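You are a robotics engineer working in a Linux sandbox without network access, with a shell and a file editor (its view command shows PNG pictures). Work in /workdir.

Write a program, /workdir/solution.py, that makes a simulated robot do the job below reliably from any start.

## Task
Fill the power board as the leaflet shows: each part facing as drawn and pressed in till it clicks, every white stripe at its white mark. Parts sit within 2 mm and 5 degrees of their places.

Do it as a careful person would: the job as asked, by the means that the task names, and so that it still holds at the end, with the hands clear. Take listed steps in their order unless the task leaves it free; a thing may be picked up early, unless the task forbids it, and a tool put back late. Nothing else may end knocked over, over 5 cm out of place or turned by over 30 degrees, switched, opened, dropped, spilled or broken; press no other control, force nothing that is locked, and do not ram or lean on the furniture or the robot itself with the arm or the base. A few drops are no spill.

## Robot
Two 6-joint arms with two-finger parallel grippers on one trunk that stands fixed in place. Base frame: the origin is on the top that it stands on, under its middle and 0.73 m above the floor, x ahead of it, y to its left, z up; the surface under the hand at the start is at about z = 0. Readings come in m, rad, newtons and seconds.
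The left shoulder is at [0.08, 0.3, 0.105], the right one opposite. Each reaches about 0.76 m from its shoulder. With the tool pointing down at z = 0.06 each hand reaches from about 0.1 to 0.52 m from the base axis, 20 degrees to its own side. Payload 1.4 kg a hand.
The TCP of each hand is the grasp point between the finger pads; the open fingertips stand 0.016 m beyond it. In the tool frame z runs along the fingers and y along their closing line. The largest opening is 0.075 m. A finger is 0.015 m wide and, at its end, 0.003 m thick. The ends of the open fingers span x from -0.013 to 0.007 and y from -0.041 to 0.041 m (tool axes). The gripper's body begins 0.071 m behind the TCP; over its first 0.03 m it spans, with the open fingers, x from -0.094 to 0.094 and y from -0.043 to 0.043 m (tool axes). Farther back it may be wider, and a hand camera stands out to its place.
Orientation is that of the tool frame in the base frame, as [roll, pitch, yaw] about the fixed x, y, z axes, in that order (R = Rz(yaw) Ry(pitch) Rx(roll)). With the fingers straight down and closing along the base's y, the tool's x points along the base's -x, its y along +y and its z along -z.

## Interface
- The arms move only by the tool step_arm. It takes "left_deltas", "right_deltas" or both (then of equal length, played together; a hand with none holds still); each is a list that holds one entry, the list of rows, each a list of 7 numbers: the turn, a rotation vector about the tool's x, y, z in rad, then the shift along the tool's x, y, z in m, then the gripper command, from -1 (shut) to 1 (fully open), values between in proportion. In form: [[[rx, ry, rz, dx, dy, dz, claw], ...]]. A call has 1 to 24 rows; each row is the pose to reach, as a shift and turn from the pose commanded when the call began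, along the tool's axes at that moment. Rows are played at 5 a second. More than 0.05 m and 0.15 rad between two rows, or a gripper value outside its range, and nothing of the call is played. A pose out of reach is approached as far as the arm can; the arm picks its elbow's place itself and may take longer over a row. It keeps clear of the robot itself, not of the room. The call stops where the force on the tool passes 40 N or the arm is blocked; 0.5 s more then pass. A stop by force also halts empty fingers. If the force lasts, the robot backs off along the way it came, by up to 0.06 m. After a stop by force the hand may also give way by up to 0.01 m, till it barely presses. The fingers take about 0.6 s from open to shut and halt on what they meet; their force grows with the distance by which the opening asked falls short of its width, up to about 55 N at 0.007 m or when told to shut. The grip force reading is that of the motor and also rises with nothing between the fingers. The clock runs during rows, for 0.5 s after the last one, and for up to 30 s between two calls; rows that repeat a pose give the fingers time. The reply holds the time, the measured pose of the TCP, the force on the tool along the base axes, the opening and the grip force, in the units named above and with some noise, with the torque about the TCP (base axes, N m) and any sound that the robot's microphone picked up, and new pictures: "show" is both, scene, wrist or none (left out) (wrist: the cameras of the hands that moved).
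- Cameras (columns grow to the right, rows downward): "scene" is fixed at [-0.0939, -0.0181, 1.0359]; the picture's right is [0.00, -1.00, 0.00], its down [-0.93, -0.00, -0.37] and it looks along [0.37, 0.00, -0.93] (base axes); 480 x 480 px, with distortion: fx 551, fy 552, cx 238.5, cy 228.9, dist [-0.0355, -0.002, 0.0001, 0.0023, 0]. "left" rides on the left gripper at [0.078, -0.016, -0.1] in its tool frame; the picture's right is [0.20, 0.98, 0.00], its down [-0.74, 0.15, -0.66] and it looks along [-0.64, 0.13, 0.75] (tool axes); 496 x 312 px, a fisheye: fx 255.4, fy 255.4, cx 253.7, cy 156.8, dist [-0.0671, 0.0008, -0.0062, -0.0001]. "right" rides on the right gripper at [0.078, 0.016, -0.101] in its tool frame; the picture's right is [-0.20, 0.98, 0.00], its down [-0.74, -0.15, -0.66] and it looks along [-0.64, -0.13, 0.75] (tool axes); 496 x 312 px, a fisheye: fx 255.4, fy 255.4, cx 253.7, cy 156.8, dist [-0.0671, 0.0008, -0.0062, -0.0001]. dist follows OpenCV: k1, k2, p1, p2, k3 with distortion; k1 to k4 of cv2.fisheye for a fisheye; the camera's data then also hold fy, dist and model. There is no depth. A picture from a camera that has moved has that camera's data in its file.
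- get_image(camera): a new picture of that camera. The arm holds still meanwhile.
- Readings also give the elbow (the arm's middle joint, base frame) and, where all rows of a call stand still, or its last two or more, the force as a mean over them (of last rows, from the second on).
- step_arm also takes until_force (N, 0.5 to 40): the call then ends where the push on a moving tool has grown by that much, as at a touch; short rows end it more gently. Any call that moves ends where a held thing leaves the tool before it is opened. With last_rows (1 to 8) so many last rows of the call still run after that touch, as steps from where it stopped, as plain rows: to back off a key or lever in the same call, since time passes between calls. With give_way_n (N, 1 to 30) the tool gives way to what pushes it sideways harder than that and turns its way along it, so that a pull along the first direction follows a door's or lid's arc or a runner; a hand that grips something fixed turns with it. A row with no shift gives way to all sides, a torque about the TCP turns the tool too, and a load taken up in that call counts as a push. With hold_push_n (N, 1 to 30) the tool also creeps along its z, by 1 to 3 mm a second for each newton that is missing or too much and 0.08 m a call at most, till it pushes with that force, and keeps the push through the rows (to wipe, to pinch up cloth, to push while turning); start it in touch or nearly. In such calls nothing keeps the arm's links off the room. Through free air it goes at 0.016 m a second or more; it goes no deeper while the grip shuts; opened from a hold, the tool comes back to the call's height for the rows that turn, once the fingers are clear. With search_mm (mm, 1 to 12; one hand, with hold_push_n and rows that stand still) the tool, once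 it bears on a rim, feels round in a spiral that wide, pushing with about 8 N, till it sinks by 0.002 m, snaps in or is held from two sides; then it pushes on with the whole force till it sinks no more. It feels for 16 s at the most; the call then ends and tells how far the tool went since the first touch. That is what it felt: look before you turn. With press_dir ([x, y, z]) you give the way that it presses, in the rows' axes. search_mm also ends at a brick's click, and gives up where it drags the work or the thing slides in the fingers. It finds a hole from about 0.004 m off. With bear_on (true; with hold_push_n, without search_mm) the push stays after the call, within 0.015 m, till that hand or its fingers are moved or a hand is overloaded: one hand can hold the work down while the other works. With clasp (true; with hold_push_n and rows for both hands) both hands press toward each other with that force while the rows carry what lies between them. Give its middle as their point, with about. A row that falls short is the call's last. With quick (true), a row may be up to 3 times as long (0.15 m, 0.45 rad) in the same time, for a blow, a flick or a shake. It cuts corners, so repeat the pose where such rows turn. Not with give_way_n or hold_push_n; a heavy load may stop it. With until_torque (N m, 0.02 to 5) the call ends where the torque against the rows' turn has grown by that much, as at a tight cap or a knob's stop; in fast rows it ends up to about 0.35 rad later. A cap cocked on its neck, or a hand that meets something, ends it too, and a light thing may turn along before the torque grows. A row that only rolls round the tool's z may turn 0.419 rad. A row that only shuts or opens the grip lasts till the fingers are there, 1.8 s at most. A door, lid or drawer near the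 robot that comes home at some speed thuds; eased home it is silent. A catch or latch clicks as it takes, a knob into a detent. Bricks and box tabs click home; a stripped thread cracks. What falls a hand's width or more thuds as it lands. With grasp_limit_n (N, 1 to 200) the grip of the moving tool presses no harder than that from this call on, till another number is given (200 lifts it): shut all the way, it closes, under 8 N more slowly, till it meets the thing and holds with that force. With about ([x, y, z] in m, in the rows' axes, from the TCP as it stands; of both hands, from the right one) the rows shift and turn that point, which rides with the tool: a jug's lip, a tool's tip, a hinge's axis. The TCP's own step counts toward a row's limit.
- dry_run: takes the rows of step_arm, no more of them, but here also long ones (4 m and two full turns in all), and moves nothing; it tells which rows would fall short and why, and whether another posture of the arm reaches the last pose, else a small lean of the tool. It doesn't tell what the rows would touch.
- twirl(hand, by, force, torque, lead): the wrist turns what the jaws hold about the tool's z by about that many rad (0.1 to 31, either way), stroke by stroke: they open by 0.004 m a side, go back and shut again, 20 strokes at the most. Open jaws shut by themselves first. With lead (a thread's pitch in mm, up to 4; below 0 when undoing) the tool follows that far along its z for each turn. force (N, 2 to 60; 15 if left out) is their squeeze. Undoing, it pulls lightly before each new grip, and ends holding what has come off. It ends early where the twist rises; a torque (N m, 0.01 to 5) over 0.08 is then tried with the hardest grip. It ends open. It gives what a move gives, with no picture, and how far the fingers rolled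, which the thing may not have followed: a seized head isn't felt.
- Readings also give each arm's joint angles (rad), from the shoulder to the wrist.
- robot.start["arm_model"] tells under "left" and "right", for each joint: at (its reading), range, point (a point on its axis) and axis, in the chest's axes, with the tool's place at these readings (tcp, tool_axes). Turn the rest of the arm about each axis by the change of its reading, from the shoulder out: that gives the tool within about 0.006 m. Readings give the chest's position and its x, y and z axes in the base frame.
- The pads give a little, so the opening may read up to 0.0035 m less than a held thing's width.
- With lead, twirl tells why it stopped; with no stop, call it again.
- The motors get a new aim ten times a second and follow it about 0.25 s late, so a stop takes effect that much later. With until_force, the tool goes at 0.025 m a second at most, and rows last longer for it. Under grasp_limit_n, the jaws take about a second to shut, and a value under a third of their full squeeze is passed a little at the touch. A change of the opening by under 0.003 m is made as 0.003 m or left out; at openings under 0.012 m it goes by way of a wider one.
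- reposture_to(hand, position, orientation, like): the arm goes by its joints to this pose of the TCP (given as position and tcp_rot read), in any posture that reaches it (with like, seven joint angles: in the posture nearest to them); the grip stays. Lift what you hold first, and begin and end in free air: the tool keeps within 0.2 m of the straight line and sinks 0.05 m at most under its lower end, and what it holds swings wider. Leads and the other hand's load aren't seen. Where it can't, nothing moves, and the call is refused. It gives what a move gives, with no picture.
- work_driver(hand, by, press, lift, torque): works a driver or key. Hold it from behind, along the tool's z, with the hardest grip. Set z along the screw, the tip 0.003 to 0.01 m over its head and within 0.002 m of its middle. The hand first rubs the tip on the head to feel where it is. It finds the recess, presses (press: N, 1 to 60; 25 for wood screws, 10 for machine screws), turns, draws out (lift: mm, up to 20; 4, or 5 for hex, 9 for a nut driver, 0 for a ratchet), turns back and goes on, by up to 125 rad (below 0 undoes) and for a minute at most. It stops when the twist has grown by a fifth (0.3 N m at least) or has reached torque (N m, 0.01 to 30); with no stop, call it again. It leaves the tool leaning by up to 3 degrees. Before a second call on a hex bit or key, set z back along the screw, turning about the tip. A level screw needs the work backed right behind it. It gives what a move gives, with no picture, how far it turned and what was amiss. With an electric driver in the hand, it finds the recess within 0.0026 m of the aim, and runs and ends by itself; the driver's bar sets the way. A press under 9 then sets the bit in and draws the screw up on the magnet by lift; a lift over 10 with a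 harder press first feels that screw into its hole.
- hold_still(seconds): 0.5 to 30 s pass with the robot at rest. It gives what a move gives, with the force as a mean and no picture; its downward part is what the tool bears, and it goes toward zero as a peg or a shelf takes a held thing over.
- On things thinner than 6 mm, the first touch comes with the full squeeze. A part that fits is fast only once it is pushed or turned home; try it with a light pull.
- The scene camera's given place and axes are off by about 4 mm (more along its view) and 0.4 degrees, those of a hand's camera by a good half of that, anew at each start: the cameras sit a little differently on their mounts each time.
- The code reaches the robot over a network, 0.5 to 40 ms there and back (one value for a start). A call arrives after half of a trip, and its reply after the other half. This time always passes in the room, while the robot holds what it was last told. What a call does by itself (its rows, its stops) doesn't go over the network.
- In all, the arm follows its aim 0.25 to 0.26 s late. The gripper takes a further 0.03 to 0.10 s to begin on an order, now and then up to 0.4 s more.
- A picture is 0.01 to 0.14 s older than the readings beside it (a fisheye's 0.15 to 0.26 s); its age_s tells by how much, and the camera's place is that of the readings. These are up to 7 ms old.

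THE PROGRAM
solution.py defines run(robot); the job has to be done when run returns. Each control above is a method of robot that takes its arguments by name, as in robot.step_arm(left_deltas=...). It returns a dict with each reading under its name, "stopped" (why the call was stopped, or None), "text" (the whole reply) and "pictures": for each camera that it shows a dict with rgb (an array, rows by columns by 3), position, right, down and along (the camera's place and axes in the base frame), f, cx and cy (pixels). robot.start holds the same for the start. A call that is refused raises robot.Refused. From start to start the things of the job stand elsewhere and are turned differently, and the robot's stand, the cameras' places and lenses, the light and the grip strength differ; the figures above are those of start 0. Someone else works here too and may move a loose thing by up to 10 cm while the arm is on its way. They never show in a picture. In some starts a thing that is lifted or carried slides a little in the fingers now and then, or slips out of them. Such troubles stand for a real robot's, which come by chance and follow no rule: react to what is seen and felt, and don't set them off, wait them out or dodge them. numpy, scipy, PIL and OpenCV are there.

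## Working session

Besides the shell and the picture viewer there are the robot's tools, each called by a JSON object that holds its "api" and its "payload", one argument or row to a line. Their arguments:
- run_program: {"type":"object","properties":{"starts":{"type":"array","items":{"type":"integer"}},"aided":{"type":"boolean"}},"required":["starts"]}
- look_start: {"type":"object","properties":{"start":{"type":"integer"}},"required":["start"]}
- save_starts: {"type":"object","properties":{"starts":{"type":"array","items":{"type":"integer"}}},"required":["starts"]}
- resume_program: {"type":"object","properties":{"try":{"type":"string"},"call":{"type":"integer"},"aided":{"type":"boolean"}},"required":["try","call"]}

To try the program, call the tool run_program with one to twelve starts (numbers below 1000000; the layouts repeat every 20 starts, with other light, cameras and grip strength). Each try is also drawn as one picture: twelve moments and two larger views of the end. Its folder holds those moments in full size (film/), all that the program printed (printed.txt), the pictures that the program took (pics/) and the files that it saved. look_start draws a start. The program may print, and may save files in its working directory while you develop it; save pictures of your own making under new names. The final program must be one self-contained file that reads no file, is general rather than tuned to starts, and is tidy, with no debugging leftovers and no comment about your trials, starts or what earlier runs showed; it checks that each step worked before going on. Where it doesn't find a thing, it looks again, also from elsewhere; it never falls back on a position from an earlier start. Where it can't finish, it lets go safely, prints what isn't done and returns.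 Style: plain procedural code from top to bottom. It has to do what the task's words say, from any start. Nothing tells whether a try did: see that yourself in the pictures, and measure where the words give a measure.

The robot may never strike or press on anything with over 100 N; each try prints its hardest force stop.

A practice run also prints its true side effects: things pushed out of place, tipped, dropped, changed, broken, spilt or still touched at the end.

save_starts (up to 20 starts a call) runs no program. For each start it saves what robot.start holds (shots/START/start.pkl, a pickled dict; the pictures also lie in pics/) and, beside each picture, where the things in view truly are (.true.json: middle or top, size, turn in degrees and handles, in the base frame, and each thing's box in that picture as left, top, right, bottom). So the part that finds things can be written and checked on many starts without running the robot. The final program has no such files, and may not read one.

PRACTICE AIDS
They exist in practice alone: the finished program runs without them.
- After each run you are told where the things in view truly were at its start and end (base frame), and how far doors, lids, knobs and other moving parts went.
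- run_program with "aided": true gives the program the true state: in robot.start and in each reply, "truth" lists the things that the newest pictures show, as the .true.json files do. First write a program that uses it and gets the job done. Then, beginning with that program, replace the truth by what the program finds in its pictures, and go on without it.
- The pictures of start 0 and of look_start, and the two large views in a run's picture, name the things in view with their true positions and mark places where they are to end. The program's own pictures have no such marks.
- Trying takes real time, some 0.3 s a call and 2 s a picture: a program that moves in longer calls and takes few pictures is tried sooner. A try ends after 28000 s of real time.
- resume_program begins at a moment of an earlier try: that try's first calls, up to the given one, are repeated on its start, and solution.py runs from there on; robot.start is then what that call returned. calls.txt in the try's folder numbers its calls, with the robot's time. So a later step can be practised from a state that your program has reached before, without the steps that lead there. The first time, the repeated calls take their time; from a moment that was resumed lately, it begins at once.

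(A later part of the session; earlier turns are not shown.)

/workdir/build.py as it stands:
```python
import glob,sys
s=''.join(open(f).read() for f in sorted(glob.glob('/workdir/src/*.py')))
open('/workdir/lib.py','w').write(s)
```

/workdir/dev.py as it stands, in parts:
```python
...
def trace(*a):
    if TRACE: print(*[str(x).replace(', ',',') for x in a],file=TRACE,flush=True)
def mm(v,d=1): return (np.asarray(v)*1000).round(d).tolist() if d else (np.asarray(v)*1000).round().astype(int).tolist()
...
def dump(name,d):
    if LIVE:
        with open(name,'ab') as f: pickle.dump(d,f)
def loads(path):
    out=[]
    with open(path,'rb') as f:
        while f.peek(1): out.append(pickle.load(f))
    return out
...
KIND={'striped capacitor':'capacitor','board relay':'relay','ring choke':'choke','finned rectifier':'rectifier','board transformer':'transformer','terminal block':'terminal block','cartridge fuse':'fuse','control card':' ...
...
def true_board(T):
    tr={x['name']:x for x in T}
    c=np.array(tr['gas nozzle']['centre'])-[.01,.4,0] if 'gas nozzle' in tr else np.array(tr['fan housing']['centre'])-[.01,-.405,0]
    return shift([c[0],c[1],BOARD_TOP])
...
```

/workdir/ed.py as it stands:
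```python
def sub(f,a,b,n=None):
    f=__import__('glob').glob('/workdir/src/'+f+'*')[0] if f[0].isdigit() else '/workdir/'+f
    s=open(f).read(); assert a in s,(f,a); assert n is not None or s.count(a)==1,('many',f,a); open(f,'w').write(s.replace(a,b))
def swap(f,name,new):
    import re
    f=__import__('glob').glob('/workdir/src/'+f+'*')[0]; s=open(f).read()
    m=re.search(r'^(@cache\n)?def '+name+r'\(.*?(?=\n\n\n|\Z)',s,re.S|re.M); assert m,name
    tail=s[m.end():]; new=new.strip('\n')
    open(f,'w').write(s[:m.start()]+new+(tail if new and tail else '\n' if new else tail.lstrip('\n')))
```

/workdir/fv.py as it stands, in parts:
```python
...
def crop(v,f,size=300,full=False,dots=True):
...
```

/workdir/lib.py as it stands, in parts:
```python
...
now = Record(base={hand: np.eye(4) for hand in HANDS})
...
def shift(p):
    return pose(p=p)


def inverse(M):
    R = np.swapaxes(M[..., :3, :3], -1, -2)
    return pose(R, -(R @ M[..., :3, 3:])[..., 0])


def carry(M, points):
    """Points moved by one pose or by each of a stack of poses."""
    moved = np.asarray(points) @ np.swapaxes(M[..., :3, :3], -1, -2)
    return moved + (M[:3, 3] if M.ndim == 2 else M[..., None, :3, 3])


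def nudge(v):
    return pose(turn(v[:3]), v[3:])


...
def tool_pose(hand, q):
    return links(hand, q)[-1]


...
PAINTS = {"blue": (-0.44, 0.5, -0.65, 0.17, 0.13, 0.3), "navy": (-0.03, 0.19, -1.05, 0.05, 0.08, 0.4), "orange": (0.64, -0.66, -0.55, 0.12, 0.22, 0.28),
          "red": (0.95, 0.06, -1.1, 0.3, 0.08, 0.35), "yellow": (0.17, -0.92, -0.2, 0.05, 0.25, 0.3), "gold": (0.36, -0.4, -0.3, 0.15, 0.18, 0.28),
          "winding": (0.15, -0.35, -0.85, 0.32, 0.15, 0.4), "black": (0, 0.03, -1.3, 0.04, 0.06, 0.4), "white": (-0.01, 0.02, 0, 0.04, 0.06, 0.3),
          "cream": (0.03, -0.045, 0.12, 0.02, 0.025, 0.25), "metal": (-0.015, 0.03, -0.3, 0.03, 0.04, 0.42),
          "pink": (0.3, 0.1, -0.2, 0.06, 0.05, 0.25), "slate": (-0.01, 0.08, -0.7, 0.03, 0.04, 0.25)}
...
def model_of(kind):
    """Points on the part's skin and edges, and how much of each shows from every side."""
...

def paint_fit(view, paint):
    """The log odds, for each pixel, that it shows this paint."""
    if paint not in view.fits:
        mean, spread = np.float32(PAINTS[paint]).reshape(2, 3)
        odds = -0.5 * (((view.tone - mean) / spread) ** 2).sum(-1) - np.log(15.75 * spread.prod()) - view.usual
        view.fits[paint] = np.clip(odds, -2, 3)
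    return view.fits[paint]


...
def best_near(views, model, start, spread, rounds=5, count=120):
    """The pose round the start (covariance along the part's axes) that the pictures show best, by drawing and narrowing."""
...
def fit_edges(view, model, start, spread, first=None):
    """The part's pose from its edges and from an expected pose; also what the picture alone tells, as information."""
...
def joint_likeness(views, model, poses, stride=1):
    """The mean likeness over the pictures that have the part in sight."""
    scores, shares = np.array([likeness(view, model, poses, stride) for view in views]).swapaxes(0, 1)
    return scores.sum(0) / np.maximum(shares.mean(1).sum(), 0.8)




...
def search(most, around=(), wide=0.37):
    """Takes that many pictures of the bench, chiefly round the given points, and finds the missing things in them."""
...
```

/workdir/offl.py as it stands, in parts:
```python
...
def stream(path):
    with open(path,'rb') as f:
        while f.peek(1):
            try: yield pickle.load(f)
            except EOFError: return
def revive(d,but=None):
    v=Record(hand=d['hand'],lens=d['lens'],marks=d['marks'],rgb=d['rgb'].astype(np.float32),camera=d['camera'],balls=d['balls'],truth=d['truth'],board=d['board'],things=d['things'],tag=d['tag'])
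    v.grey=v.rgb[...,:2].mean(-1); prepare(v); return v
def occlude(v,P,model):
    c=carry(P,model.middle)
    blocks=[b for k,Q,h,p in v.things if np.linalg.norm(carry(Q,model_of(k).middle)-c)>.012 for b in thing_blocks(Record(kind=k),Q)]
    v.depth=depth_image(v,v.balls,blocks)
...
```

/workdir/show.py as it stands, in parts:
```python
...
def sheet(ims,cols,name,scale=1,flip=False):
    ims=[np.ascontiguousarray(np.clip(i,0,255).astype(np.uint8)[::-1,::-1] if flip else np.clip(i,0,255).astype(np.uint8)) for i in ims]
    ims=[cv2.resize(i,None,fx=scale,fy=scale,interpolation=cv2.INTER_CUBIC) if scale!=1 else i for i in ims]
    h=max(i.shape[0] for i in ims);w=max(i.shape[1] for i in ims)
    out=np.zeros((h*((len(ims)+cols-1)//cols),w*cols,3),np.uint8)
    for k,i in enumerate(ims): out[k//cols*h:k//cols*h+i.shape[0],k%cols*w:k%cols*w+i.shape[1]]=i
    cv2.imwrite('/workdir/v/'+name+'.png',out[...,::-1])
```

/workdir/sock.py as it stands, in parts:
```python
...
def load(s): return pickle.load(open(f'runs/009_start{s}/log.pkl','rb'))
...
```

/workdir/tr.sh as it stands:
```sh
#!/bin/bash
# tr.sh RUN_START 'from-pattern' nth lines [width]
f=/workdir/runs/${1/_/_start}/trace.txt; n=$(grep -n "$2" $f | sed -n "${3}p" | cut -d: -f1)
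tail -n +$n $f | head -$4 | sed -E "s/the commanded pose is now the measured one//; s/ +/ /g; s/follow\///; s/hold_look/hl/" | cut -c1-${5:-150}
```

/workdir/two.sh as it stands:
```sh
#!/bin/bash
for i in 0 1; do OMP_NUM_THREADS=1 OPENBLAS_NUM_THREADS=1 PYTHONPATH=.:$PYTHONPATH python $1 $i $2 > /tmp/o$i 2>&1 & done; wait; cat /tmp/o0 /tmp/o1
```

```bash
cd /workdir && cat > refits.py <<'E'
# two.sh refits.py TAG : refit logged fits of a run from perturbed starts -> /tmp/rf_TAG_i.pkl ; python refits.py show TAG...
from offl import *
import sys,glob,collections
if sys.argv[1]=='show':
    for tag in sys.argv[2:]:
        R=[r for i in (0,1) for r in pickle.load(open(f'/tmp/rf_{tag}_{i}.pkl','rb'))]; G=collections.defaultdict(list)
        for r in R: G[r['kind'][:4],r['where']].append(r)
        print('==',tag)
        for k in sorted(G):
            g=G[k]; e=np.array([r['err'] for r in g])*1000; s=np.array([r['score'] for r in g]); z=np.array([r['null'] for r in g])
            print(*k,len(g),f"err {np.median(e):.1f}/{np.percentile(e,90):.1f} score {np.percentile(s,5):.2f}/{np.median(s):.2f} null {np.median(z):.2f}/{np.percentile(z,95):.2f}",*[f"{r['run']}#{r['i']}:{r['err']*1000:.0f}" for r in g if r['err']>.005][:5])
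    sys.exit()
out=[]
for d in sorted(glob.glob('runs/019_start*'))[int(sys.argv[1])::2]:
    F=loads(d+'/fits.pkl'); by=collections.defaultdict(list)
    for i,f in enumerate(F):
        if 'spread' in f: by[f['n']].append((i,f))
    T={}
    for vd in stream(d+'/views.pkl'): T.update({t['name']:t for t in vd['truth']})
    B=true_board(list(T.values())); last=-9
    for n,vd in enumerate(stream(d+'/views.pkl')):
        if n not in by: continue
        if 'offset_from' in vd['tag']:
            if n-last<4: continue
            last=n
        v=revive(vd)
        for i,f in by[n]:
            m=model_of(f['kind']); now.chance=np.random.default_rng(i); c=carry(f['P'],m.middle)
            ts=[t for t in vd['truth'] if KIND.get(t['name'])==f['kind']]
            if not ts: continue
            tc=min((carry(vd['board']@inverse(B),np.array(t['centre'])) for t in ts),key=lambda x:np.linalg.norm(x-c))
            if np.linalg.norm(tc-carry(f['start'],m.middle))>.012: continue
            occlude(v,f['start'],m); S=f['spread']
            start=f['start']@nudge(np.linalg.cholesky(S)@now.chance.normal(size=6)*.7)
            def go(start):
                P=fit_edges(v,m,start,S,best_near([v],m,start,1.5*S))[0]; return joint_likeness([v],m,P[None])[0],P
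            s,P=go(start); a=now.chance.uniform(0,6.3); z=go(shift([.7*m.size*np.cos(a),.7*m.size*np.sin(a),0])@start)[0]
            out.append(dict(run=d.split('start')[1],i=i,kind=f['kind'],where='loose' if 'check' in f['tag'] or 'top' in f['tag'] else 'held' if 'hold_look' in f['tag'] else 'taker',err=np.linalg.norm(carry(P,m.middle)-tc),score=s,null=z))
pickle.dump(out,open(f'/tmp/rf_{sys.argv[2]}_{sys.argv[1]}.pkl','wb'))
E
python build.py; time ./two.sh refits.py old; PYTHONPATH=.:$PYTHONPATH python refits.py show old
```

```text
== old
capa held 82 err 1.5/2.8 score 0.51/0.74 null -0.29/-0.02 5#75:5
capa loose 48 err 2.3/3.6 score 0.76/1.04 null -0.28/0.24 26#13:6 26#15:7 5#63:6
capa taker 29 err 1.6/3.6 score 0.74/1.01 null -0.08/0.50
chok held 17 err 2.0/4.3 score 0.55/0.71 null -0.48/-0.03 48#12:7
chok loose 6 err 2.1/3.9 score 0.85/0.89 null -0.40/-0.08
chok taker 4 err 4.0/5.3 score 0.45/0.71 null -0.07/0.00 48#14:6
cont held 70 err 2.7/5.9 score 0.29/0.69 null -0.31/0.01 0#46:7 26#63:5 26#68:6 26#76:7 26#100:5
cont loose 31 err 1.4/8.3 score 0.27/0.97 null -0.35/-0.01 27#98:8 27#99:9 27#108:10 27#111:10
cont taker 19 err 1.6/11.2 score 0.18/0.58 null -0.19/0.24 27#89:10 27#92:20 27#102:12 27#103:11
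fuse held 32 err 1.2/2.9 score 0.72/0.96 null -0.32/0.05
fuse loose 35 err 1.2/1.5 score 0.78/0.89 null -0.10/0.63
rect held 45 err 1.1/3.7 score 0.22/0.59 null -0.01/0.26 0#54:6
rect loose 12 err 2.3/4.0 score 0.71/0.81 null 0.23/0.35 27#2:6
rect taker 16 err 1.6/5.0 score 0.33/0.70 null 0.00/0.35 0#55:5 4#74:5
rela held 18 err 2.8/3.8 score -0.09/0.56 null -0.45/-0.00
rela loose 6 err 1.6/3.7 score 0.63/0.66 null -0.18/0.50 26#14:5
rela taker 6 err 2.0/4.1 score 1.01/1.21 null -0.02/0.20
term held 30 err 2.7/7.0 score -0.04/0.54 null -0.29/0.02 27#46:12 27#50:9 27#52:13 27#55:7 27#60:6
term loose 19 err 1.8/3.7 score 0.48/0.91 null 0.13/0.77 0#15:6
term taker 13 err 2.0/4.2 score 0.24/0.88 null -0.14/0.69 27#35:6
tran held 12 err 1.2/3.6 score 0.57/1.00 null -0.14/0.08 48#27:6
tran loose 8 err 1.6/2.5 score 0.46/0.61 null -0.31/0.09
tran taker 4 err 1.1/1.8 score 0.80/0.91 null 0.02/0.29
real	0m35.201s
user	1m2.124s
sys	0m0.501s
```

```bash
cd /workdir && cat > /tmp/e.py <<'E'
from ed import *
swap('15','paint_fit','''
@cache
def looks_of(paint):
    """The share, mean and spread of each tone that a paint can take: plain, in deep shade, under glare, or mirroring the board."""
    mean, spread = np.reshape(PAINTS[paint], (2, 3))
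    light = np.exp(2.2 * (mean[2] + np.r_[mean[0], 0, mean[1]]))
    looks = [(1, mean, spread), (0.15, mean * [1.25, 1.4, 1] - [0, 0, 0.5], spread)]
    for white in (0.12, 0.35, 0.9, 2):
        red, green, blue = np.log(light + white) / 2.2
        washed = white / (light[1] + white)
        looks.append((0.08, (red - green, blue - green, green), spread * (1 - washed) + np.array([0.07, 0.05, 0.17]) * washed))
    return looks + [(0.2, (-0.17, -0.05, -0.55), (0.08, 0.04, 0.25))] * (paint == "metal")


def paint_fit(view, paint):
    """The log odds, for each pixel, that it shows this paint."""
    if paint not in view.fits:
        odds = [np.float32(np.log(share / 15.75 / np.prod(spread))) - (view.tone - np.float32(mean)) ** 2 @ (0.5 / np.float32(spread) ** 2)
                for share, mean, spread in looks_of(paint)]
        view.fits[paint] = np.clip(np.max(odds, 0) - view.usual, -2, 3)
    return view.fits[paint]
''')
E
PYTHONPATH=. python /tmp/e.py; python build.py; time ./two.sh refits.py mix; PYTHONPATH=.:$PYTHONPATH python refits.py show mix
```

```text
== mix
capa held 82 err 1.5/2.8 score 0.58/0.79 null -0.26/-0.01 5#75:7
capa loose 48 err 2.3/3.6 score 0.78/1.06 null -0.29/0.25 26#13:6 26#15:7 5#63:6
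capa taker 29 err 1.7/3.7 score 0.82/1.04 null -0.04/0.55
chok held 17 err 1.9/4.4 score 0.53/0.71 null -0.48/-0.02 48#12:8
chok loose 6 err 2.1/3.9 score 0.85/0.89 null -0.45/-0.07
chok taker 4 err 3.6/5.2 score 0.74/0.83 null -0.04/0.07 48#14:6
cont held 70 err 2.7/5.8 score 0.39/0.81 null -0.26/0.04 0#46:7 26#63:5 26#68:6 26#76:7 26#87:5
cont loose 31 err 1.4/8.3 score 0.77/1.05 null -0.35/-0.01 27#98:8 27#99:9 27#108:10 27#111:10
cont taker 19 err 1.4/11.0 score 0.24/0.64 null -0.15/0.30 27#89:10 27#92:18 27#102:11 27#103:11
fuse held 32 err 1.2/2.8 score 0.75/1.01 null -0.28/0.00
fuse loose 35 err 1.1/1.5 score 0.80/0.89 null -0.07/0.67
rect held 45 err 1.0/3.1 score 0.43/0.67 null 0.01/0.27 0#54:6
rect loose 12 err 2.4/5.1 score 0.73/0.81 null 0.26/0.36 27#2:6 48#38:5
rect taker 16 err 1.6/5.0 score 0.47/0.71 null 0.07/0.36 0#55:5 4#74:5
rela held 18 err 2.8/3.8 score 0.16/0.64 null -0.41/0.00
rela loose 6 err 1.6/3.7 score 0.66/0.73 null -0.17/0.60 26#14:5
rela taker 6 err 2.0/4.1 score 1.08/1.32 null 0.08/0.28
term held 30 err 2.7/8.9 score 0.06/0.61 null -0.28/0.02 27#38:5 27#46:12 27#50:9 27#52:13 27#55:10
term loose 19 err 1.7/3.7 score 0.56/0.93 null 0.09/0.49 0#15:6
term taker 13 err 2.0/4.2 score 0.36/0.93 null -0.14/0.82 27#35:6
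tran held 12 err 1.2/2.0 score 0.57/1.01 null -0.18/0.08 48#27:6
tran loose 8 err 1.6/2.4 score 0.48/0.61 null -0.28/-0.01
tran taker 4 err 1.1/1.8 score 0.81/0.91 null 0.05/0.31
real	0m44.699s
user	1m23.703s
sys	0m0.462s
```

```bash
cd /workdir && sed -i "s/err=np.linalg.norm(carry(P,m.middle)-tc),score=s,null=z)/err=np.linalg.norm(carry(P,m.middle)-tc),score=s,null=z,P=P,n=n,d=d,tag=f['tag'],e=tc-carry(P,m.middle))/" refits.py && cat > rfv.py <<'E'
# python rfv.py TAG 'python condition on r' : crops of refits
from offl import *
import fv,show,sys
R=[Record(**r) for i in (0,1) for r in pickle.load(open(f'/tmp/rf_{sys.argv[1]}_{i}.pkl','rb'))]
R=[r for r in R if eval(sys.argv[2])][:15]; ims=[]
for r in R:
    im=fv.crop(fv.loads(r.d+'/views.pkl',[r.n])[-1],vars(r),240); cv2.putText(im,f"{r.run}#{r.i} {r.where} {r.score:.2f} {mm(r.e,0)}",(2,12),0,.42,(255,255,0)); ims.append(im)
show.sheet(ims,5,'a')
E
./two.sh refits.py mix; PYTHONPATH=.:$PYTHONPATH python rfv.py mix "(r.kind=='relay' and r.score<.4) or (r.run,r.i) in [('26',63),('26',76),('0',46),('27',30),('27',31),('27',32),('27',35),('48',12),('48',14),('48',27),('5',75)]"
```

```text
(no output)
```

View /workdir/v/a.png

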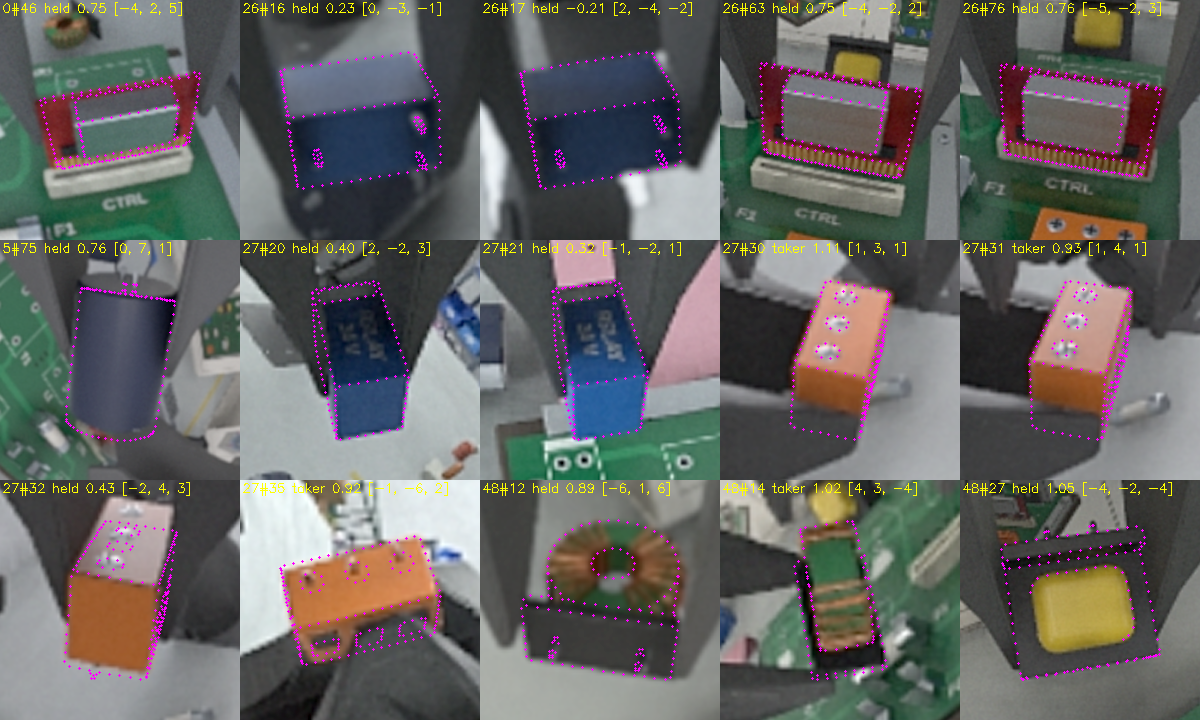

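```bash
cd /workdir && PYTHONPATH=.:$PYTHONPATH python fv.py 019_27 80-94 ; grep -E "^(PICK|HAND|PUT|=>|EXAM| way|  fit#|  settle)|close_on" runs/019_start27/trace.txt | sed -n '/EXAMINE control card/,$p' | head -56 | sed -E "s/\['stops so far: [0-9]+'\]//; s/ +/ /g" | cut -c1-130
```

```text
EXAMINE control card 635.2 [439,-280,18]
=> E1.0 [440,-279,18] [ 0. -7. -7. -7.]
 fit#80 examine
 way left 0 None
 way right 574 6.6 over w40 hold5.0 take w54 hold6.5
PICK right control card 642.9
 fit#81 contr s0.85 t[0.3,0.2,-0.1] d[-0.1,-0.4,0.5] [0.0,-7.0,-7.0,-7.0] true[0,0,-1]y21t90
 settle [0.0,0.4,-0.1][1.7,0.6,0.7] -> [0.1,0.2,0.1][0.2,0.3,-0.9]
 fit#82 contr s0.73 t[-0.1,-0.5,-0.2] d[0.0,0.0,0.0] [0.0,-7.0,-7.0,-7.0] true[0,0,-1]y21t90
 settle [-0.2,0.1,0.0][0.3,0.0,-0.4] -> [-0.2,0.1,0.0][0.3,0.0,-0.4]
 656.6 grip/close_on r p[436.5,-279.6,32.1] e[-7,21,12,-8,-6,-11] f[-1.4,1.1,2.8] w39.4
 fit#83 contr s0.32 t[1.9,0.5,0.2] d[-1.2,-0.0,-0.6] [0.0,-7.0,-7.0,-7.0] true[-1,0,-2]y23t89
=> Pr
 way right 1 6.7 over w39 hold5.0 take w54 hold6.5
HAND_OVER right control card 659.6
 fit#84 contr s0.23 t[2.0,0.5,0.3] d[-0.0,-0.2,-0.3] [0.0,-7.0,-7.0,-7.0] true[1,0,0]y145t37
 fit#85 contr s0.58 t[-0.0,7.7,-0.1] d[2.3,2.0,-1.0] [0.0,-4.65,-3.98,-3.93] true[-2,-2,1]y145t37
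 settle [-0.4,-0.2,-0.1][-1.2,0.6,1.4] -> [0.2,0.0,0.1][0.0,0.5,-0.7]
 fit#86 contr s0.45 t[-0.2,-0.7,-0.2] d[0.1,0.4,0.1] [0.0,-6.74,-4.95,-7.0] true[1,0,-1]y145t37
 settle [-0.1,0.1,0.2][0.3,-0.4,-1.0] -> [-0.1,0.1,0.2][0.3,-0.4,-1.0]
 678.4 grip/close_on l p[200.0,-10.6,134.2] e[4,15,4,-1,-25,1] f[-0.2,1.4,1.6] w52.8
 fit#87 contr s1.25 t[-0.3,19.2,-0.1] d[2.7,4.7,-5.9] [0.0,-7.0,-4.28,-7.0] true[-2,-5,6]y145t37
=> Hr
 way left 1 11.8 twice w53 hold5.0 take w11 hold5.5
HAND_OVER left control card 683.6
 fit#88 contr s1.06 t[-0.0,0.2,-0.2] d[1.9,-0.6,-0.4] [0.0,-7.0,0.19,-7.0] true[-7,1,-6]y33t81
 fit#89 contr s-0.13 t[179.5,0.6,-6.0] d[-3.2,-2.1,-5.5] [0.0,-5.28,-1.39,-3.7] true[-4,3,-1]y33t81
=> Hl!
 way left 1 6.7 over w53 hold5.0 take w54 hold3.8
HAND_OVER left control card 697.4
 fit#90 contr s0.85 t[-0.1,-1.0,0.1] d[0.2,-0.6,0.8] [0.0,-7.0,-0.69,-7.0] true[-3,3,-11]y1t102
 fit#91 contr s0.28 t[0.1,-2.6,-0.1] d[-0.8,5.7,0.9] [0.0,-7.0,-3.24,-7.0] true[-2,-3,-12]y1t102
 settle [0.1,0.1,-0.0][-0.2,-0.0,-0.3] -> [0.1,0.1,-0.0][-0.2,-0.0,-0.3]
 fit#92 contr s0.11 t[3.3,0.4,179.6] d[-2.4,-3.2,-4.2] [0.0,-1.85,-4.04,-0.29] true[-1,6,-7]y1t102
=> Hl?
 way left 1 5.9 over w53 hold5.0 take w54 hold3.8
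HAND_OVER left control card 710.5
 fit#93 contr s1.03 t[0.1,178.5,-0.5] d[-1.5,0.9,8.3] [0.0,-7.0,-4.3,-5.22] true[1,7,-8]y0t77
 fit#94 contr s-0.01 t[-179.1,-0.1,-12.2] d[2.0,1.9,-5.8] [0.0,-1.71,-1.21,-6.93] true[-1,5,-3]y0t77
=> Hl!
PUT_DOWN left 721.2
=> Dl?
EXAMINE control card 737.0 [225,261,22]
=> E1.1(9/180) [224,257,-3] [ 0. -6.2 -7. -7. ]
 fit#95 examine
 way left 0 None
 way right 0 None
EXAMINE control card 744.0 [224,257,-3]
=> E1.1(8/180) [223,257,-2] [ 0. -5.7 -7. -7. ]
 fit#96 examine
 way left 0 None
 way right 0 None
EXAMINE control card 751.7 [223,257,-2]
=> E1.0(7/180) [224,257,-1] [ 0. -4.7 -7. -7. ]
 fit#97 examine
 way left 22 9.5 over w54 hold1.6 take w11 hold6.9
```

View /workdir/v/a.png

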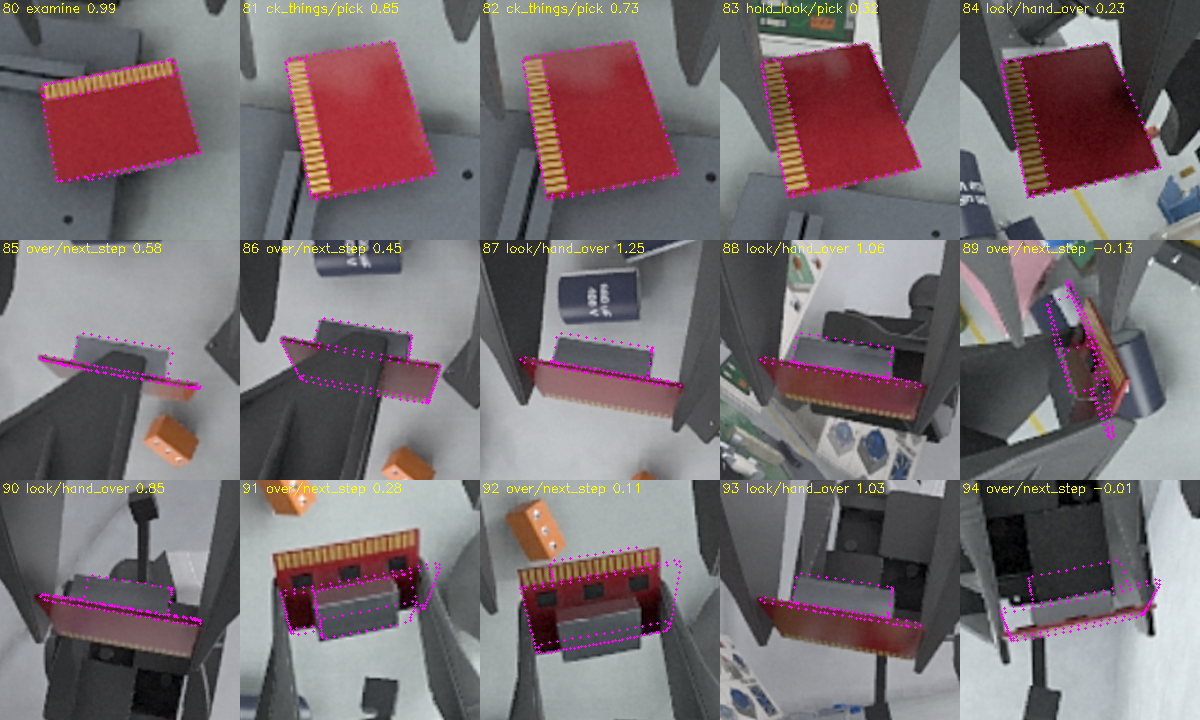

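```bash
cd /workdir && PYTHONPATH=.:$PYTHONPATH python fv.py 019_27 95 98 99 100 101 102 103 104 108 111; grep -E "^(PICK|HAND|PUT|=>|EXAM| way|  fit#|  settle)|close_on" runs/019_start5/trace.txt | sed -n '/^EXAMINE capacitor/,$p' | sed -n '28,75p' | sed -E "s/\['stops so far: [0-9]+'\]//; s/ +/ /g" | grep -v settle | cut -c1-130
```

```text
 fit#52 capac s0.65 t[0.1,-0.2,-0.7] d[-0.2,0.1,-0.2] [-7.0,-7.0] true[1,0,1]y41t40
 fit#53 capac s0.72 t[-2.5,1.3,0.9] d[1.5,1.9,1.1] [-7.0,-7.0] true[0,-2,0]y41t40
 fit#54 capac s0.75 t[-1.9,1.3,0.4] d[1.3,1.2,1.4] [-7.0,-7.0] true[0,-1,-1]y41t40
 455.6 grip/close_on r p[165.2,-88.6,134.8] e[0,8,11,-12,-7,-5] f[-2.0,-1.2,2.1] w33.8
 fit#55 capac s1.01 t[0.5,-0.5,0.4] d[-0.1,0.4,0.8] [-7.0,-7.0] true[0,-2,0]y41t39
=> Hl
 way right 1 1.0 direct w34 hold5.0
 fit#56 capac s0.84 t[0.5,0.2,0.4] d[0.2,-0.6,-0.1] [-7.0,-7.0] true[-2,-1,1]y-89t5
 fit#57 capac s0.78 t[0.1,0.1,-0.1] d[-0.1,-0.0,0.0] true[-2,0,0]y-89t1
 fit#58 capac s0.73 t[0.1,0.1,0.7] d[0.2,0.2,-0.1] true[-2,0,1]y-89t1
 fit#59 capac s0.74 t[0.2,0.1,0.8] d[0.2,0.2,-0.1] true[-2,0,1]y-89t1
 fit#60 capac s0.75 t[0.2,-0.1,0.4] d[0.0,0.1,0.1] true[-2,0,1]y-89t1
 fit#61 capac s0.77 t[0.2,-0.2,0.3] d[0.1,0.0,0.1] true[-2,0,1]y-89t1
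 fit#62 capac s0.75 t[0.1,-0.0,0.2] d[-0.0,0.1,-0.0] true[-2,0,0]y-89t1
=> Ir3
 way left 132 8.2 over w35 hold4.8 take w35 hold4.2
 way right 58 13.1 over w35 hold2.2 take w35 hold4.2
 way left 480 7.1 over w35 hold4.7 take w35 hold4.2
 way right 0 None
PICK left capacitor 501.0
 fit#63 capac s1.23 t[1.1,-0.7,150.4] d[2.1,-4.5,-0.6] [-0.4,-7.0] true[-3,3,4]y139t90
=> Pl?
 way left 132 7.1 over w35 hold4.8 take w35 hold4.2
 way right 58 13.0 over w35 hold2.2 take w35 hold4.2
 way left 190 7.1 over w35 hold4.5 take w35 hold4.2
 way right 0 None
PICK left capacitor 508.5
 fit#64 capac s1.11 t[1.0,0.3,4.0] d[1.9,1.3,-2.0] [-7.0,-6.8] true[-1,-2,2]y127t90
 fit#65 capac s0.87 t[-1.4,0.2,2.9] d[0.9,0.2,0.5] [-7.0,-7.0] true[-1,-3,2]y127t90
 524.9 grip/close_on l p[509.0,96.5,24.7] e[-7,24,-9,-14,-7,-6] f[-5.2,1.3,1.5] w33.7
 fit#66 capac s0.63 t[0.0,0.7,6.1] d[-0.1,0.3,-0.3] [-7.0,-7.0] true[-3,-1,0]y128t90
=> Pl
 way left 1 7.9 over w34 hold5.0 take w35 hold4.2
HAND_OVER left capacitor 528.2
 fit#67 capac s0.93 t[1.6,0.5,2.1] d[0.7,0.0,-1.0] [-7.0,-7.0] true[-2,0,3]y-63t64
 fit#68 capac s1.16 t[-5.4,3.6,-0.7] d[-1.6,0.7,-1.4] [-6.95,-7.0] true[-1,-1,2]y-63t64
 fit#69 capac s1.19 t[-1.8,0.0,-0.2] d[-1.8,0.9,1.3] [-7.0,-7.0] true[-1,-1,0]y-63t64
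 548.9 grip/close_on r p[374.6,96.9,160.2] e[4,16,11,-14,-13,7] f[-0.2,0.0,1.6] w33.8
 fit#70 capac s0.86 t[-0.3,-0.2,-6.8] d[1.1,0.5,-0.6] [-7.0,-7.0] true[-2,-1,0]y-63t64
=> Hl
 way right 1 11.3 twice w34 hold5.0 take w35 hold7.5
HAND_OVER right capacitor 554.0
```

View /workdir/v/a.png

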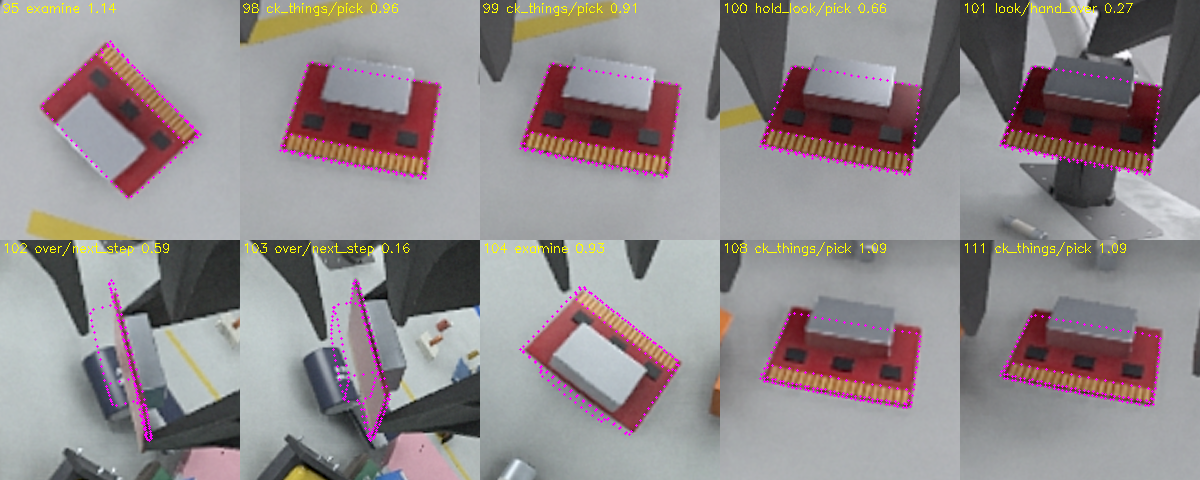

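```bash
cd /workdir && ./tr.sh 019_5 ^INSERT 5 400 150 | grep -E "view|fit|landed|pressed|stopped|aim" | sed -E "s/\['stops so far.*//; s/ hl\/offset_from//" | awk '{printf "%s |", $0; if ($1=="pressed" || $1=="aim") printf "\n"}' | cut -c1-330 | head -30; PYTHONPATH=.:$PYTHONPATH python fv.py 019_5 big 79 80 81 82 92 103
```

```text
 view#106 right m40 hl/insert | fit#79 capac s0.95 t[0.1,-0.0,2.9] d[0.3,-0.1,-0.4] [-7.0,-7.0] true[0,1,1]y-92t6 | view#107 right m37 hl/insert | fit#80 capac s0.57 t[0.2,0.2,-1.3] d[-0.1,0.3,0.3] true[0,1,0]y-95t1 | aim [-0.0,0.0,-0.0,0.8] |
 view#108 right m37 | fit#81 capac s0.60 t[-0.1,-0.1,0.7] d[0.0,0.1,0.2] true[0,0,0]y-95t0 | landed [0.3,-0.1,5.3,1.9] tilt [0,0] | view#109 right m36 | fit#82 capac s0.60 t[0.6,0.4,-5.4] d[-0.6,0.9,1.0] true[0,0,0]y-95t1 | pressed [-0.1,0.4,4.4,-95.5] tilt [3,13] |
 632.4 push/press stopped in row 4 (right hand): the arm was blocked;  | aim [-0.1,0.4,0.6,-2.2] |
 view#110 right m34 | fit#83 capac s0.56 t[-0.1,-0.3,-0.7] d[-0.1,0.1,0.3] true[0,0,0]y-90t2 | landed [-4.4,-3.1,4.3,-13.4] tilt [-18,19] | aim [-0.0,0.1,0.1,-0.7] |
 view#111 right m34 | fit#84 capac s0.55 t[-0.2,-0.2,0.1] d[0.0,-0.1,0.2] true[0,0,0]y-89t2 | landed [-3.2,-2.2,4.4,-2.8] tilt [-19,16] | view#112 right m34 | fit#85 capac s0.55 t[0.2,-0.2,-0.3] d[-0.0,0.2,0.2] true[1,0,0]y-89t2 | pressed [-3.3,-2.3,3.9,-5.7] tilt [-22,21] |
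 aim [-0.0,-0.1,-0.3,2.2] |
 view#113 right m36 | fit#86 capac s0.55 t[-0.6,-0.3,-1.0] d[-0.1,-0.0,0.2] true[1,-1,0]y-89t2 | landed [-2.9,-2.7,4.4,-6.1] tilt [-18,24] | view#114 right m32 | fit#87 capac s0.56 t[-0.3,-0.2,-0.7] d[-0.1,0.2,0.2] true[1,-1,0]y-89t2 | pressed [-3.2,-2.8,3.9,-9.8] tilt [-23,28] |
 aim [-0.0,-0.1,-0.3,2.1] |
 view#115 right m35 | fit#88 capac s0.58 t[0.0,-0.3,-0.9] d[-0.1,0.3,0.4] true[0,-1,-1]y-88t2 | landed [-2.4,-1.8,4.5,-0.5] tilt [-21,22] | view#116 right m31 | fit#89 capac s0.58 t[-0.6,-0.7,6.6] d[0.6,-0.5,-0.6] true[-1,0,1]y-88t2 | pressed [-1.7,-2.8,3.3,114.2] tilt [-36,16] |
 668.1 push/press stopped in row 1 (right hand): the arm was blocked;  | aim [-0.0,-0.1,-0.2,1.9] |
 view#117 right m37 | fit#90 capac s0.65 t[0.0,-0.2,1.1] d[0.1,-0.4,-0.2] true[0,0,0]y-94t1 | landed [2.1,-0.1,5.5,16.4] tilt [-20,5] | view#118 right m34 | fit#91 capac s0.73 t[-0.2,-0.2,1.3] d[0.1,-0.4,-0.3] true[-1,0,1]y-94t1 | pressed [1.5,-0.2,2.9,23.3] tilt [-25,7] |
 681.0 push/press stopped in row 4 (right hand): the arm was blocked;  | aim [-0.0,-0.1,-0.2,1.3] |
 view#119 right m37 | fit#92 capac s0.70 t[-0.7,-0.4,0.9] d[0.0,-0.2,-0.0] true[-1,1,0]y-95t2 | landed [0.7,-0.0,5.2,3.5] tilt [-24,12] | view#120 right m36 | fit#93 capac s0.75 t[-0.5,-0.3,1.1] d[0.1,-0.1,-0.1] true[-1,1,1]y-95t2 | pressed [0.3,-0.1,2.9,9.3] tilt [-33,14] |
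 694.4 push/press stopped in row 4 (right hand): the arm was blocked;  | aim [-0.2,-0.0,-0.1,1.5] |
 view#121 right m38 | fit#94 capac s0.64 t[-1.0,-0.2,0.7] d[0.1,-0.0,0.1] true[0,0,1]y-95t2 | landed [-1.1,-0.6,3.4,6.2] tilt [-22,18] | view#122 right m33 | fit#95 capac s0.70 t[-0.7,-0.2,0.6] d[0.1,0.0,0.0] true[0,0,2]y-95t2 | pressed [-1.4,-0.8,2.7,9.4] tilt [-32,21] |
 aim [-0.0,-0.0,-0.1,3.1] |
 view#123 right m36 | fit#96 capac s0.67 t[-0.8,-0.3,0.3] d[0.0,-0.1,-0.0] true[0,1,1]y-96t2 | landed [-1.0,-0.3,3.3,2.1] tilt [-22,18] | view#124 right m36 | fit#97 capac s0.70 t[-0.8,-0.2,0.6] d[0.0,-0.0,0.1] true[0,1,2]y-96t3 | pressed [-1.2,-0.6,2.6,6.2] tilt [-36,20] |
 aim [-0.0,0.1,-0.3,-16.2] |
 view#125 right m37 | fit#98 capac s0.72 t[-1.0,-0.4,0.8] d[-0.0,-0.1,-0.2] true[0,1,1]y-97t2 | landed [2.1,0.8,2.7,-18.0] tilt [-20,18] | view#126 right m35 | fit#99 capac s0.75 t[-0.9,-0.2,0.8] d[0.0,-0.1,-0.1] true[0,1,2]y-97t3 | pressed [1.5,0.4,1.8,-12.4] tilt [-33,19] |
 725.3 push/press stopped in row 4 (right hand): the arm was blocked;  | aim [0.1,-0.1,-0.2,5.8] |
 view#127 right m39 | fit#100 capac s0.71 t[-3.3,-1.1,-0.1] d[-0.2,0.1,0.8] true[0,0,1]y-95t4 | landed [0.1,0.0,4.7,9.6] tilt [-69,-3] | view#128 right m35 | fit#101 capac s0.84 t[-0.3,0.2,-0.6] d[-0.0,-0.0,0.2] true[-1,0,1]y-95t4 | pressed [-0.4,-0.2,2.0,8.0] tilt [-80,0] |
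 738.9 push/press stopped in row 4 (right hand): the arm was blocked;  | aim [0.1,-0.1,-0.2,7.6] |
 view#129 right m37 | fit#102 capac s0.64 t[-0.7,0.3,-1.8] d[-0.0,-0.1,0.3] true[-1,1,0]y-94t2 | landed [0.4,-0.1,4.6,2.3] tilt [-18,17] | view#130 right m38 | fit#103 capac s0.63 t[0.8,-0.1,-1.1] d[0.2,0.7,0.6] true[0,0,1]y-95t1 | pressed [-0.1,0.1,2.3,-3.3] tilt [-17,23] |
 751.8 push/press stopped in row 4 (right hand): the arm was blocked;  |
```

View /workdir/v/a.png

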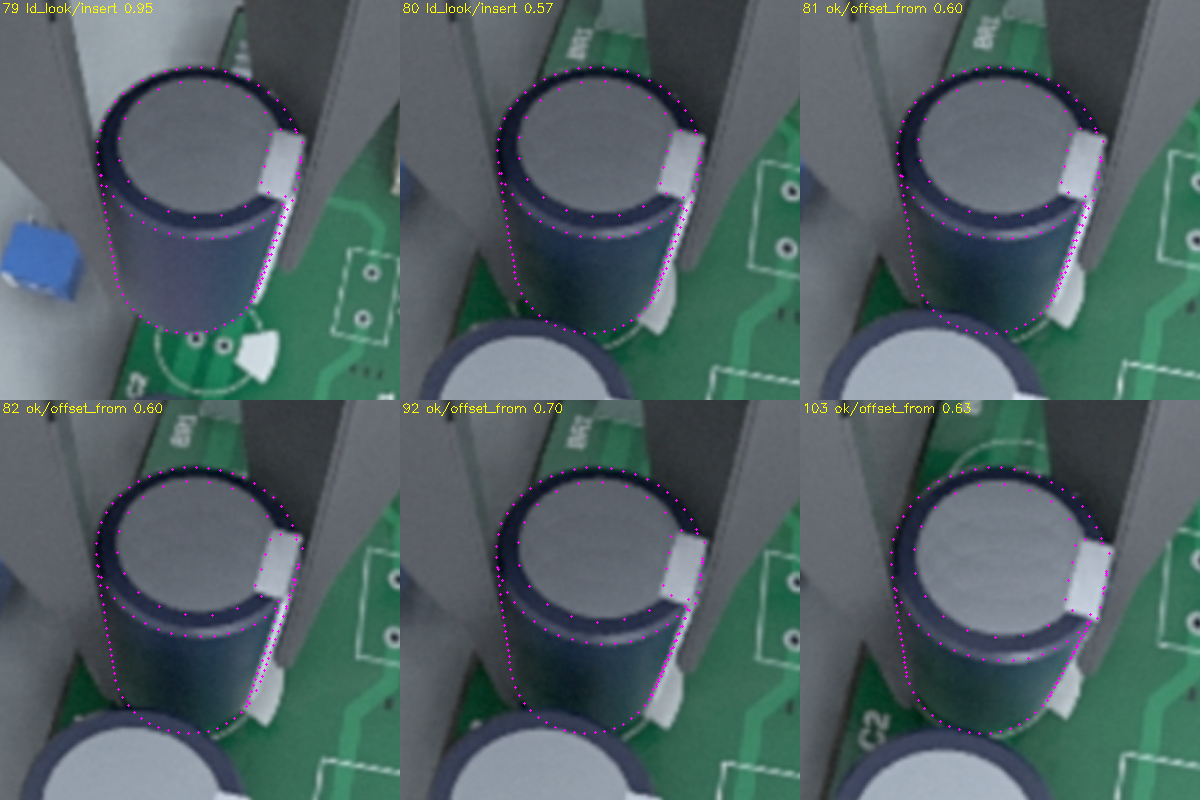

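```bash
cd /workdir && cat > /tmp/b.py <<'E'
from offl import *
import glob,re
rows=[]
for d in sorted(glob.glob('runs/019_start*')):
    Q=[(v['hand'],v['q']) for v in stream(d+'/views.pkl')]; q=None; prev=None
    for l in open(d+'/trace.txt'):
        m=re.match(r'  view#(\d+)',l)
        if m: hand,q=Q[int(m[1])]
        if 'push/press' in l:
            e=np.array(eval(re.search(r' e(\[.*?\])',l)[1]))*MM; f=eval(re.search(r' f(\[.*?\])',l)[1])
            g=gap(tool_pose(hand,q),tool_pose(hand,q+e)); cur=(np.linalg.norm(g[3:]),np.linalg.norm(g[:3]),abs(e).max(),f[2])
            if 'stopped' in l: rows.append(('B'+re.search(r'row (\d)',l)[1],d[-2:],prev,l.split('hand): ')[1][:20]))
            else: rows.append(('ok',d[-2:],cur,''))
            prev=cur
ok=np.array([r[2] for r in rows if r[0]=='ok']); print(np.sort(ok,0)[-12:].T)
for r in rows:
    if r[0]!='ok': print(r[0],r[1],np.round(r[2],3),r[3])
E
PYTHONPATH=.:$PYTHONPATH python /tmp/b.py
```

```text
[[ 0.1103  0.1126  0.1133  0.1164  0.1206  0.1211  0.1218  0.1226  0.1245  0.1252  0.1256  0.15  ]
 [ 0.3781  0.382   0.3823  0.3832  0.3841  0.3877  0.3998  0.4259  0.4273  0.4303  0.449   0.4873]
 [ 0.164   0.166   0.166   0.168   0.169   0.17    0.172   0.176   0.182   0.183   0.187   0.227 ]
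 [30.3    31.8    31.8    31.9    32.1    32.6    33.6    33.8    35.9    36.1    36.2    36.7   ]]
B4 t0 [ 0.126  0.388  0.166 27.8  ] the arm was blocked;
B4 t0 [ 0.106  0.325  0.147 28.   ] the arm was blocked;
B4 t0 [ 0.108  0.322  0.141 28.4  ] the arm was blocked;
B4 t0 [ 0.125  0.383  0.164 27.6  ] the arm was blocked;
B4 t0 [ 0.106  0.325  0.142 27.4  ] the arm was blocked;
B4 t0 [ 0.105  0.319  0.143 26.4  ] the arm was blocked;
B4 t0 [ 0.105  0.323  0.148 27.8  ] the arm was blocked;
B4 t0 [ 0.105  0.317  0.145 26.4  ] the arm was blocked;
B1 26 [ 0.121  0.426  0.172 36.1  ] the arm was blocked;
B4 27 [ 0.15   0.487  0.227 24.1  ] the arm was blocked;
B4 27 [ 0.101  0.309  0.144 16.3  ] the arm was blocked;
B4 t4 [ 0.101  0.249  0.176 33.8  ] the arm was blocked;
B4 t4 [ 0.088  0.215  0.151 26.5  ] the arm was blocked;
B4 t5 [ 0.097  0.282  0.164 28.3  ] the arm was blocked;
B4 t5 [ 0.116  0.349  0.182 28.8  ] the arm was blocked;
B1 t5 [ 0.113  0.32   0.183 32.1  ] the arm was blocked;
B4 t5 [ 0.099  0.29   0.154 25.9  ] the arm was blocked;
B4 t5 [ 0.1    0.294  0.156 28.7  ] the arm was blocked;
B4 t5 [ 0.102  0.3    0.161 27.   ] the arm was blocked;
B4 t5 [ 0.102  0.305  0.163 27.3  ] the arm was blocked;
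B4 t5 [ 0.106  0.319  0.187 25.8  ] the arm was blocked;
B4 50 [ 0.092  0.157  0.164 31.8  ] the arm was blocked;
```

```bash
cd /workdir && ./tr.sh 019_50 ^INSERT 2 400 150 | sed '/^=>/q' | grep -E "view|fit|landed|pressed|stopped|aim|snap" | sed -E "s/\['stops so far.*//; s/ hl\/offset_from//; s/view#[0-9]+ left//; s/choke//" | awk '{printf "%s |", $0; if ($1=="aim") printf "\n"}' | cut -c1-330 | head -14; PYTHONPATH=.:$PYTHONPATH python fv.py 019_50 big 20 21 23 24 26 39
```

```text
  m46 hl/insert | fit#19  s0.89 t[-1.8,0.0,-0.3] d[1.0,-0.5,-1.2] true[0,1,2]y90t3 |  m45 hl/insert | fit#20  s0.87 t[-0.1,-0.0,0.3] d[0.2,-0.1,-0.5] true[-1,2,3]y90t4 | aim [0.0,0.0,0.0,-0.1] |
  m37 | fit#21  s0.76 t[0.9,1.4,0.3] d[-0.4,0.4,0.2] true[0,1,3]y90t5 | landed [0.3,0.5,1.9,1.7] tilt [13,8] |  m39 | fit#22  s0.75 t[1.3,-0.6,0.5] d[-0.8,0.1,-0.2] true[0,2,4]y90t5 | pressed [0.2,0.5,1.7,3.2] tilt [15,7] | aim [0.0,-1.2,-1.9,-2.7] |
  m33 | fit#23  s0.73 t[-0.3,1.7,0.3] d[-0.1,0.1,0.5] true[0,1,2]y89t4 | landed [0.2,-2.3,-1.3,-5.7] tilt [7,10] |  m33 | fit#24  s0.75 t[2.7,-1.2,0.6] d[-0.6,0.7,0.3] true[0,1,2]y89t5 | pressed [0.2,-2.0,-2.7,-2.6] tilt [16,6] | 286.9 push/press stopped in row 4 (left hand): the arm was blocked;  | aim [0.2,-0.7,-2.6,2.7] |
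  m38 | fit#25  s0.72 t[0.4,-0.5,0.0] d[-0.5,-0.2,-0.4] true[0,1,3]y89t4 | landed [-4.7,2.4,1.6,0.0] tilt [20,12] | aim [-0.1,-0.9,-0.4,-3.6] |
  m39 | fit#26  s0.73 t[2.6,-0.9,0.4] d[-0.3,0.5,0.2] true[0,0,3]y89t3 | landed [-0.1,-1.4,-2.1,-3.2] tilt [22,6] |  m36 | fit#27  s0.75 t[1.0,1.3,-0.0] d[0.4,0.5,0.4] true[0,0,3]y89t4 | pressed [-0.1,-1.3,-2.8,-4.2] tilt [30,17] | aim [0.1,-0.4,-1.8,4.3] |
  m36 | fit#28  s0.71 t[1.8,-0.9,-0.1] d[0.8,-0.6,1.4] true[-1,2,1]y89t3 | landed [-1.3,-1.1,3.1,1.2] tilt [47,-1] |  m37 | fit#29  s0.71 t[1.0,-0.1,0.0] d[0.0,0.1,0.4] true[-1,2,1]y89t3 | pressed [-1.3,-1.0,3.1,0.7] tilt [52,0] | aim [0.1,-0.3,-0.3,1.3] |
  m38 | fit#30  s0.76 t[0.8,-0.1,0.1] d[0.0,0.1,0.3] true[0,2,1]y90t1 | landed [-0.7,1.5,3.0,1.9] tilt [23,3] |  m38 | fit#31  s0.77 t[0.8,-0.2,0.0] d[0.0,0.1,0.3] true[0,2,1]y90t1 | pressed [-0.7,1.6,3.0,1.6] tilt [29,6] | aim [0.2,-0.7,-2.6,2.7] |
  m39 | fit#32  s0.75 t[0.4,0.0,0.1] d[-0.1,-0.0,0.3] true[-1,1,1]y90t2 | landed [-4.6,0.9,2.9,4.5] tilt [18,20] | aim [0.3,-0.7,-0.1,3.6] |
  m36 | fit#33  s0.74 t[1.0,-0.3,0.2] d[0.1,0.2,0.4] true[-1,1,1]y90t1 | landed [-1.6,-1.0,3.1,4.1] tilt [22,12] |  m36 | fit#34  s0.72 t[0.7,-0.3,0.1] d[0.1,0.1,0.4] true[-1,1,1]y90t1 | pressed [-1.5,-0.8,3.0,4.6] tilt [26,12] | aim [0.7,-0.9,-1.9,5.5] |
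  m38 | fit#35  s0.72 t[0.4,0.2,-0.1] d[-0.1,-0.0,0.0] true[-1,1,1]y90t2 | landed [-2.1,-1.0,3.2,3.9] tilt [24,22] |  m37 | fit#36  s0.72 t[0.8,-1.0,0.5] d[0.4,0.2,0.2] true[-2,1,1]y90t2 | pressed [-2.0,-0.9,3.2,5.1] tilt [30,20] | aim [0.4,-0.8,-1.5,-1.0] |
  m40 | fit#37  s0.72 t[0.2,0.3,0.0] d[-0.1,-0.2,-0.1] true[-1,1,1]y89t2 | landed [-0.4,0.3,3.2,3.5] tilt [21,19] |  m35 | fit#38  s0.71 t[0.4,-0.9,0.4] d[0.4,0.2,0.4] true[-1,1,1]y89t2 | pressed [-0.4,0.3,3.2,4.3] tilt [25,16] | aim [0.6,-0.9,-1.5,-1.1] |
  m37 | fit#39  s0.77 t[-0.7,0.5,0.1] d[-0.1,-0.3,-0.2] true[0,2,1]y89t2 | landed [1.4,-1.4,-0.3,-1.6] tilt [16,16] | 355.8 push/press ['heard: snap','stops so far: 1'] l p[348.0,12.2,42.9] e[0,80,41,-37,-32,-2] f[-1.6,2.1,16.2] w12.0 |
```

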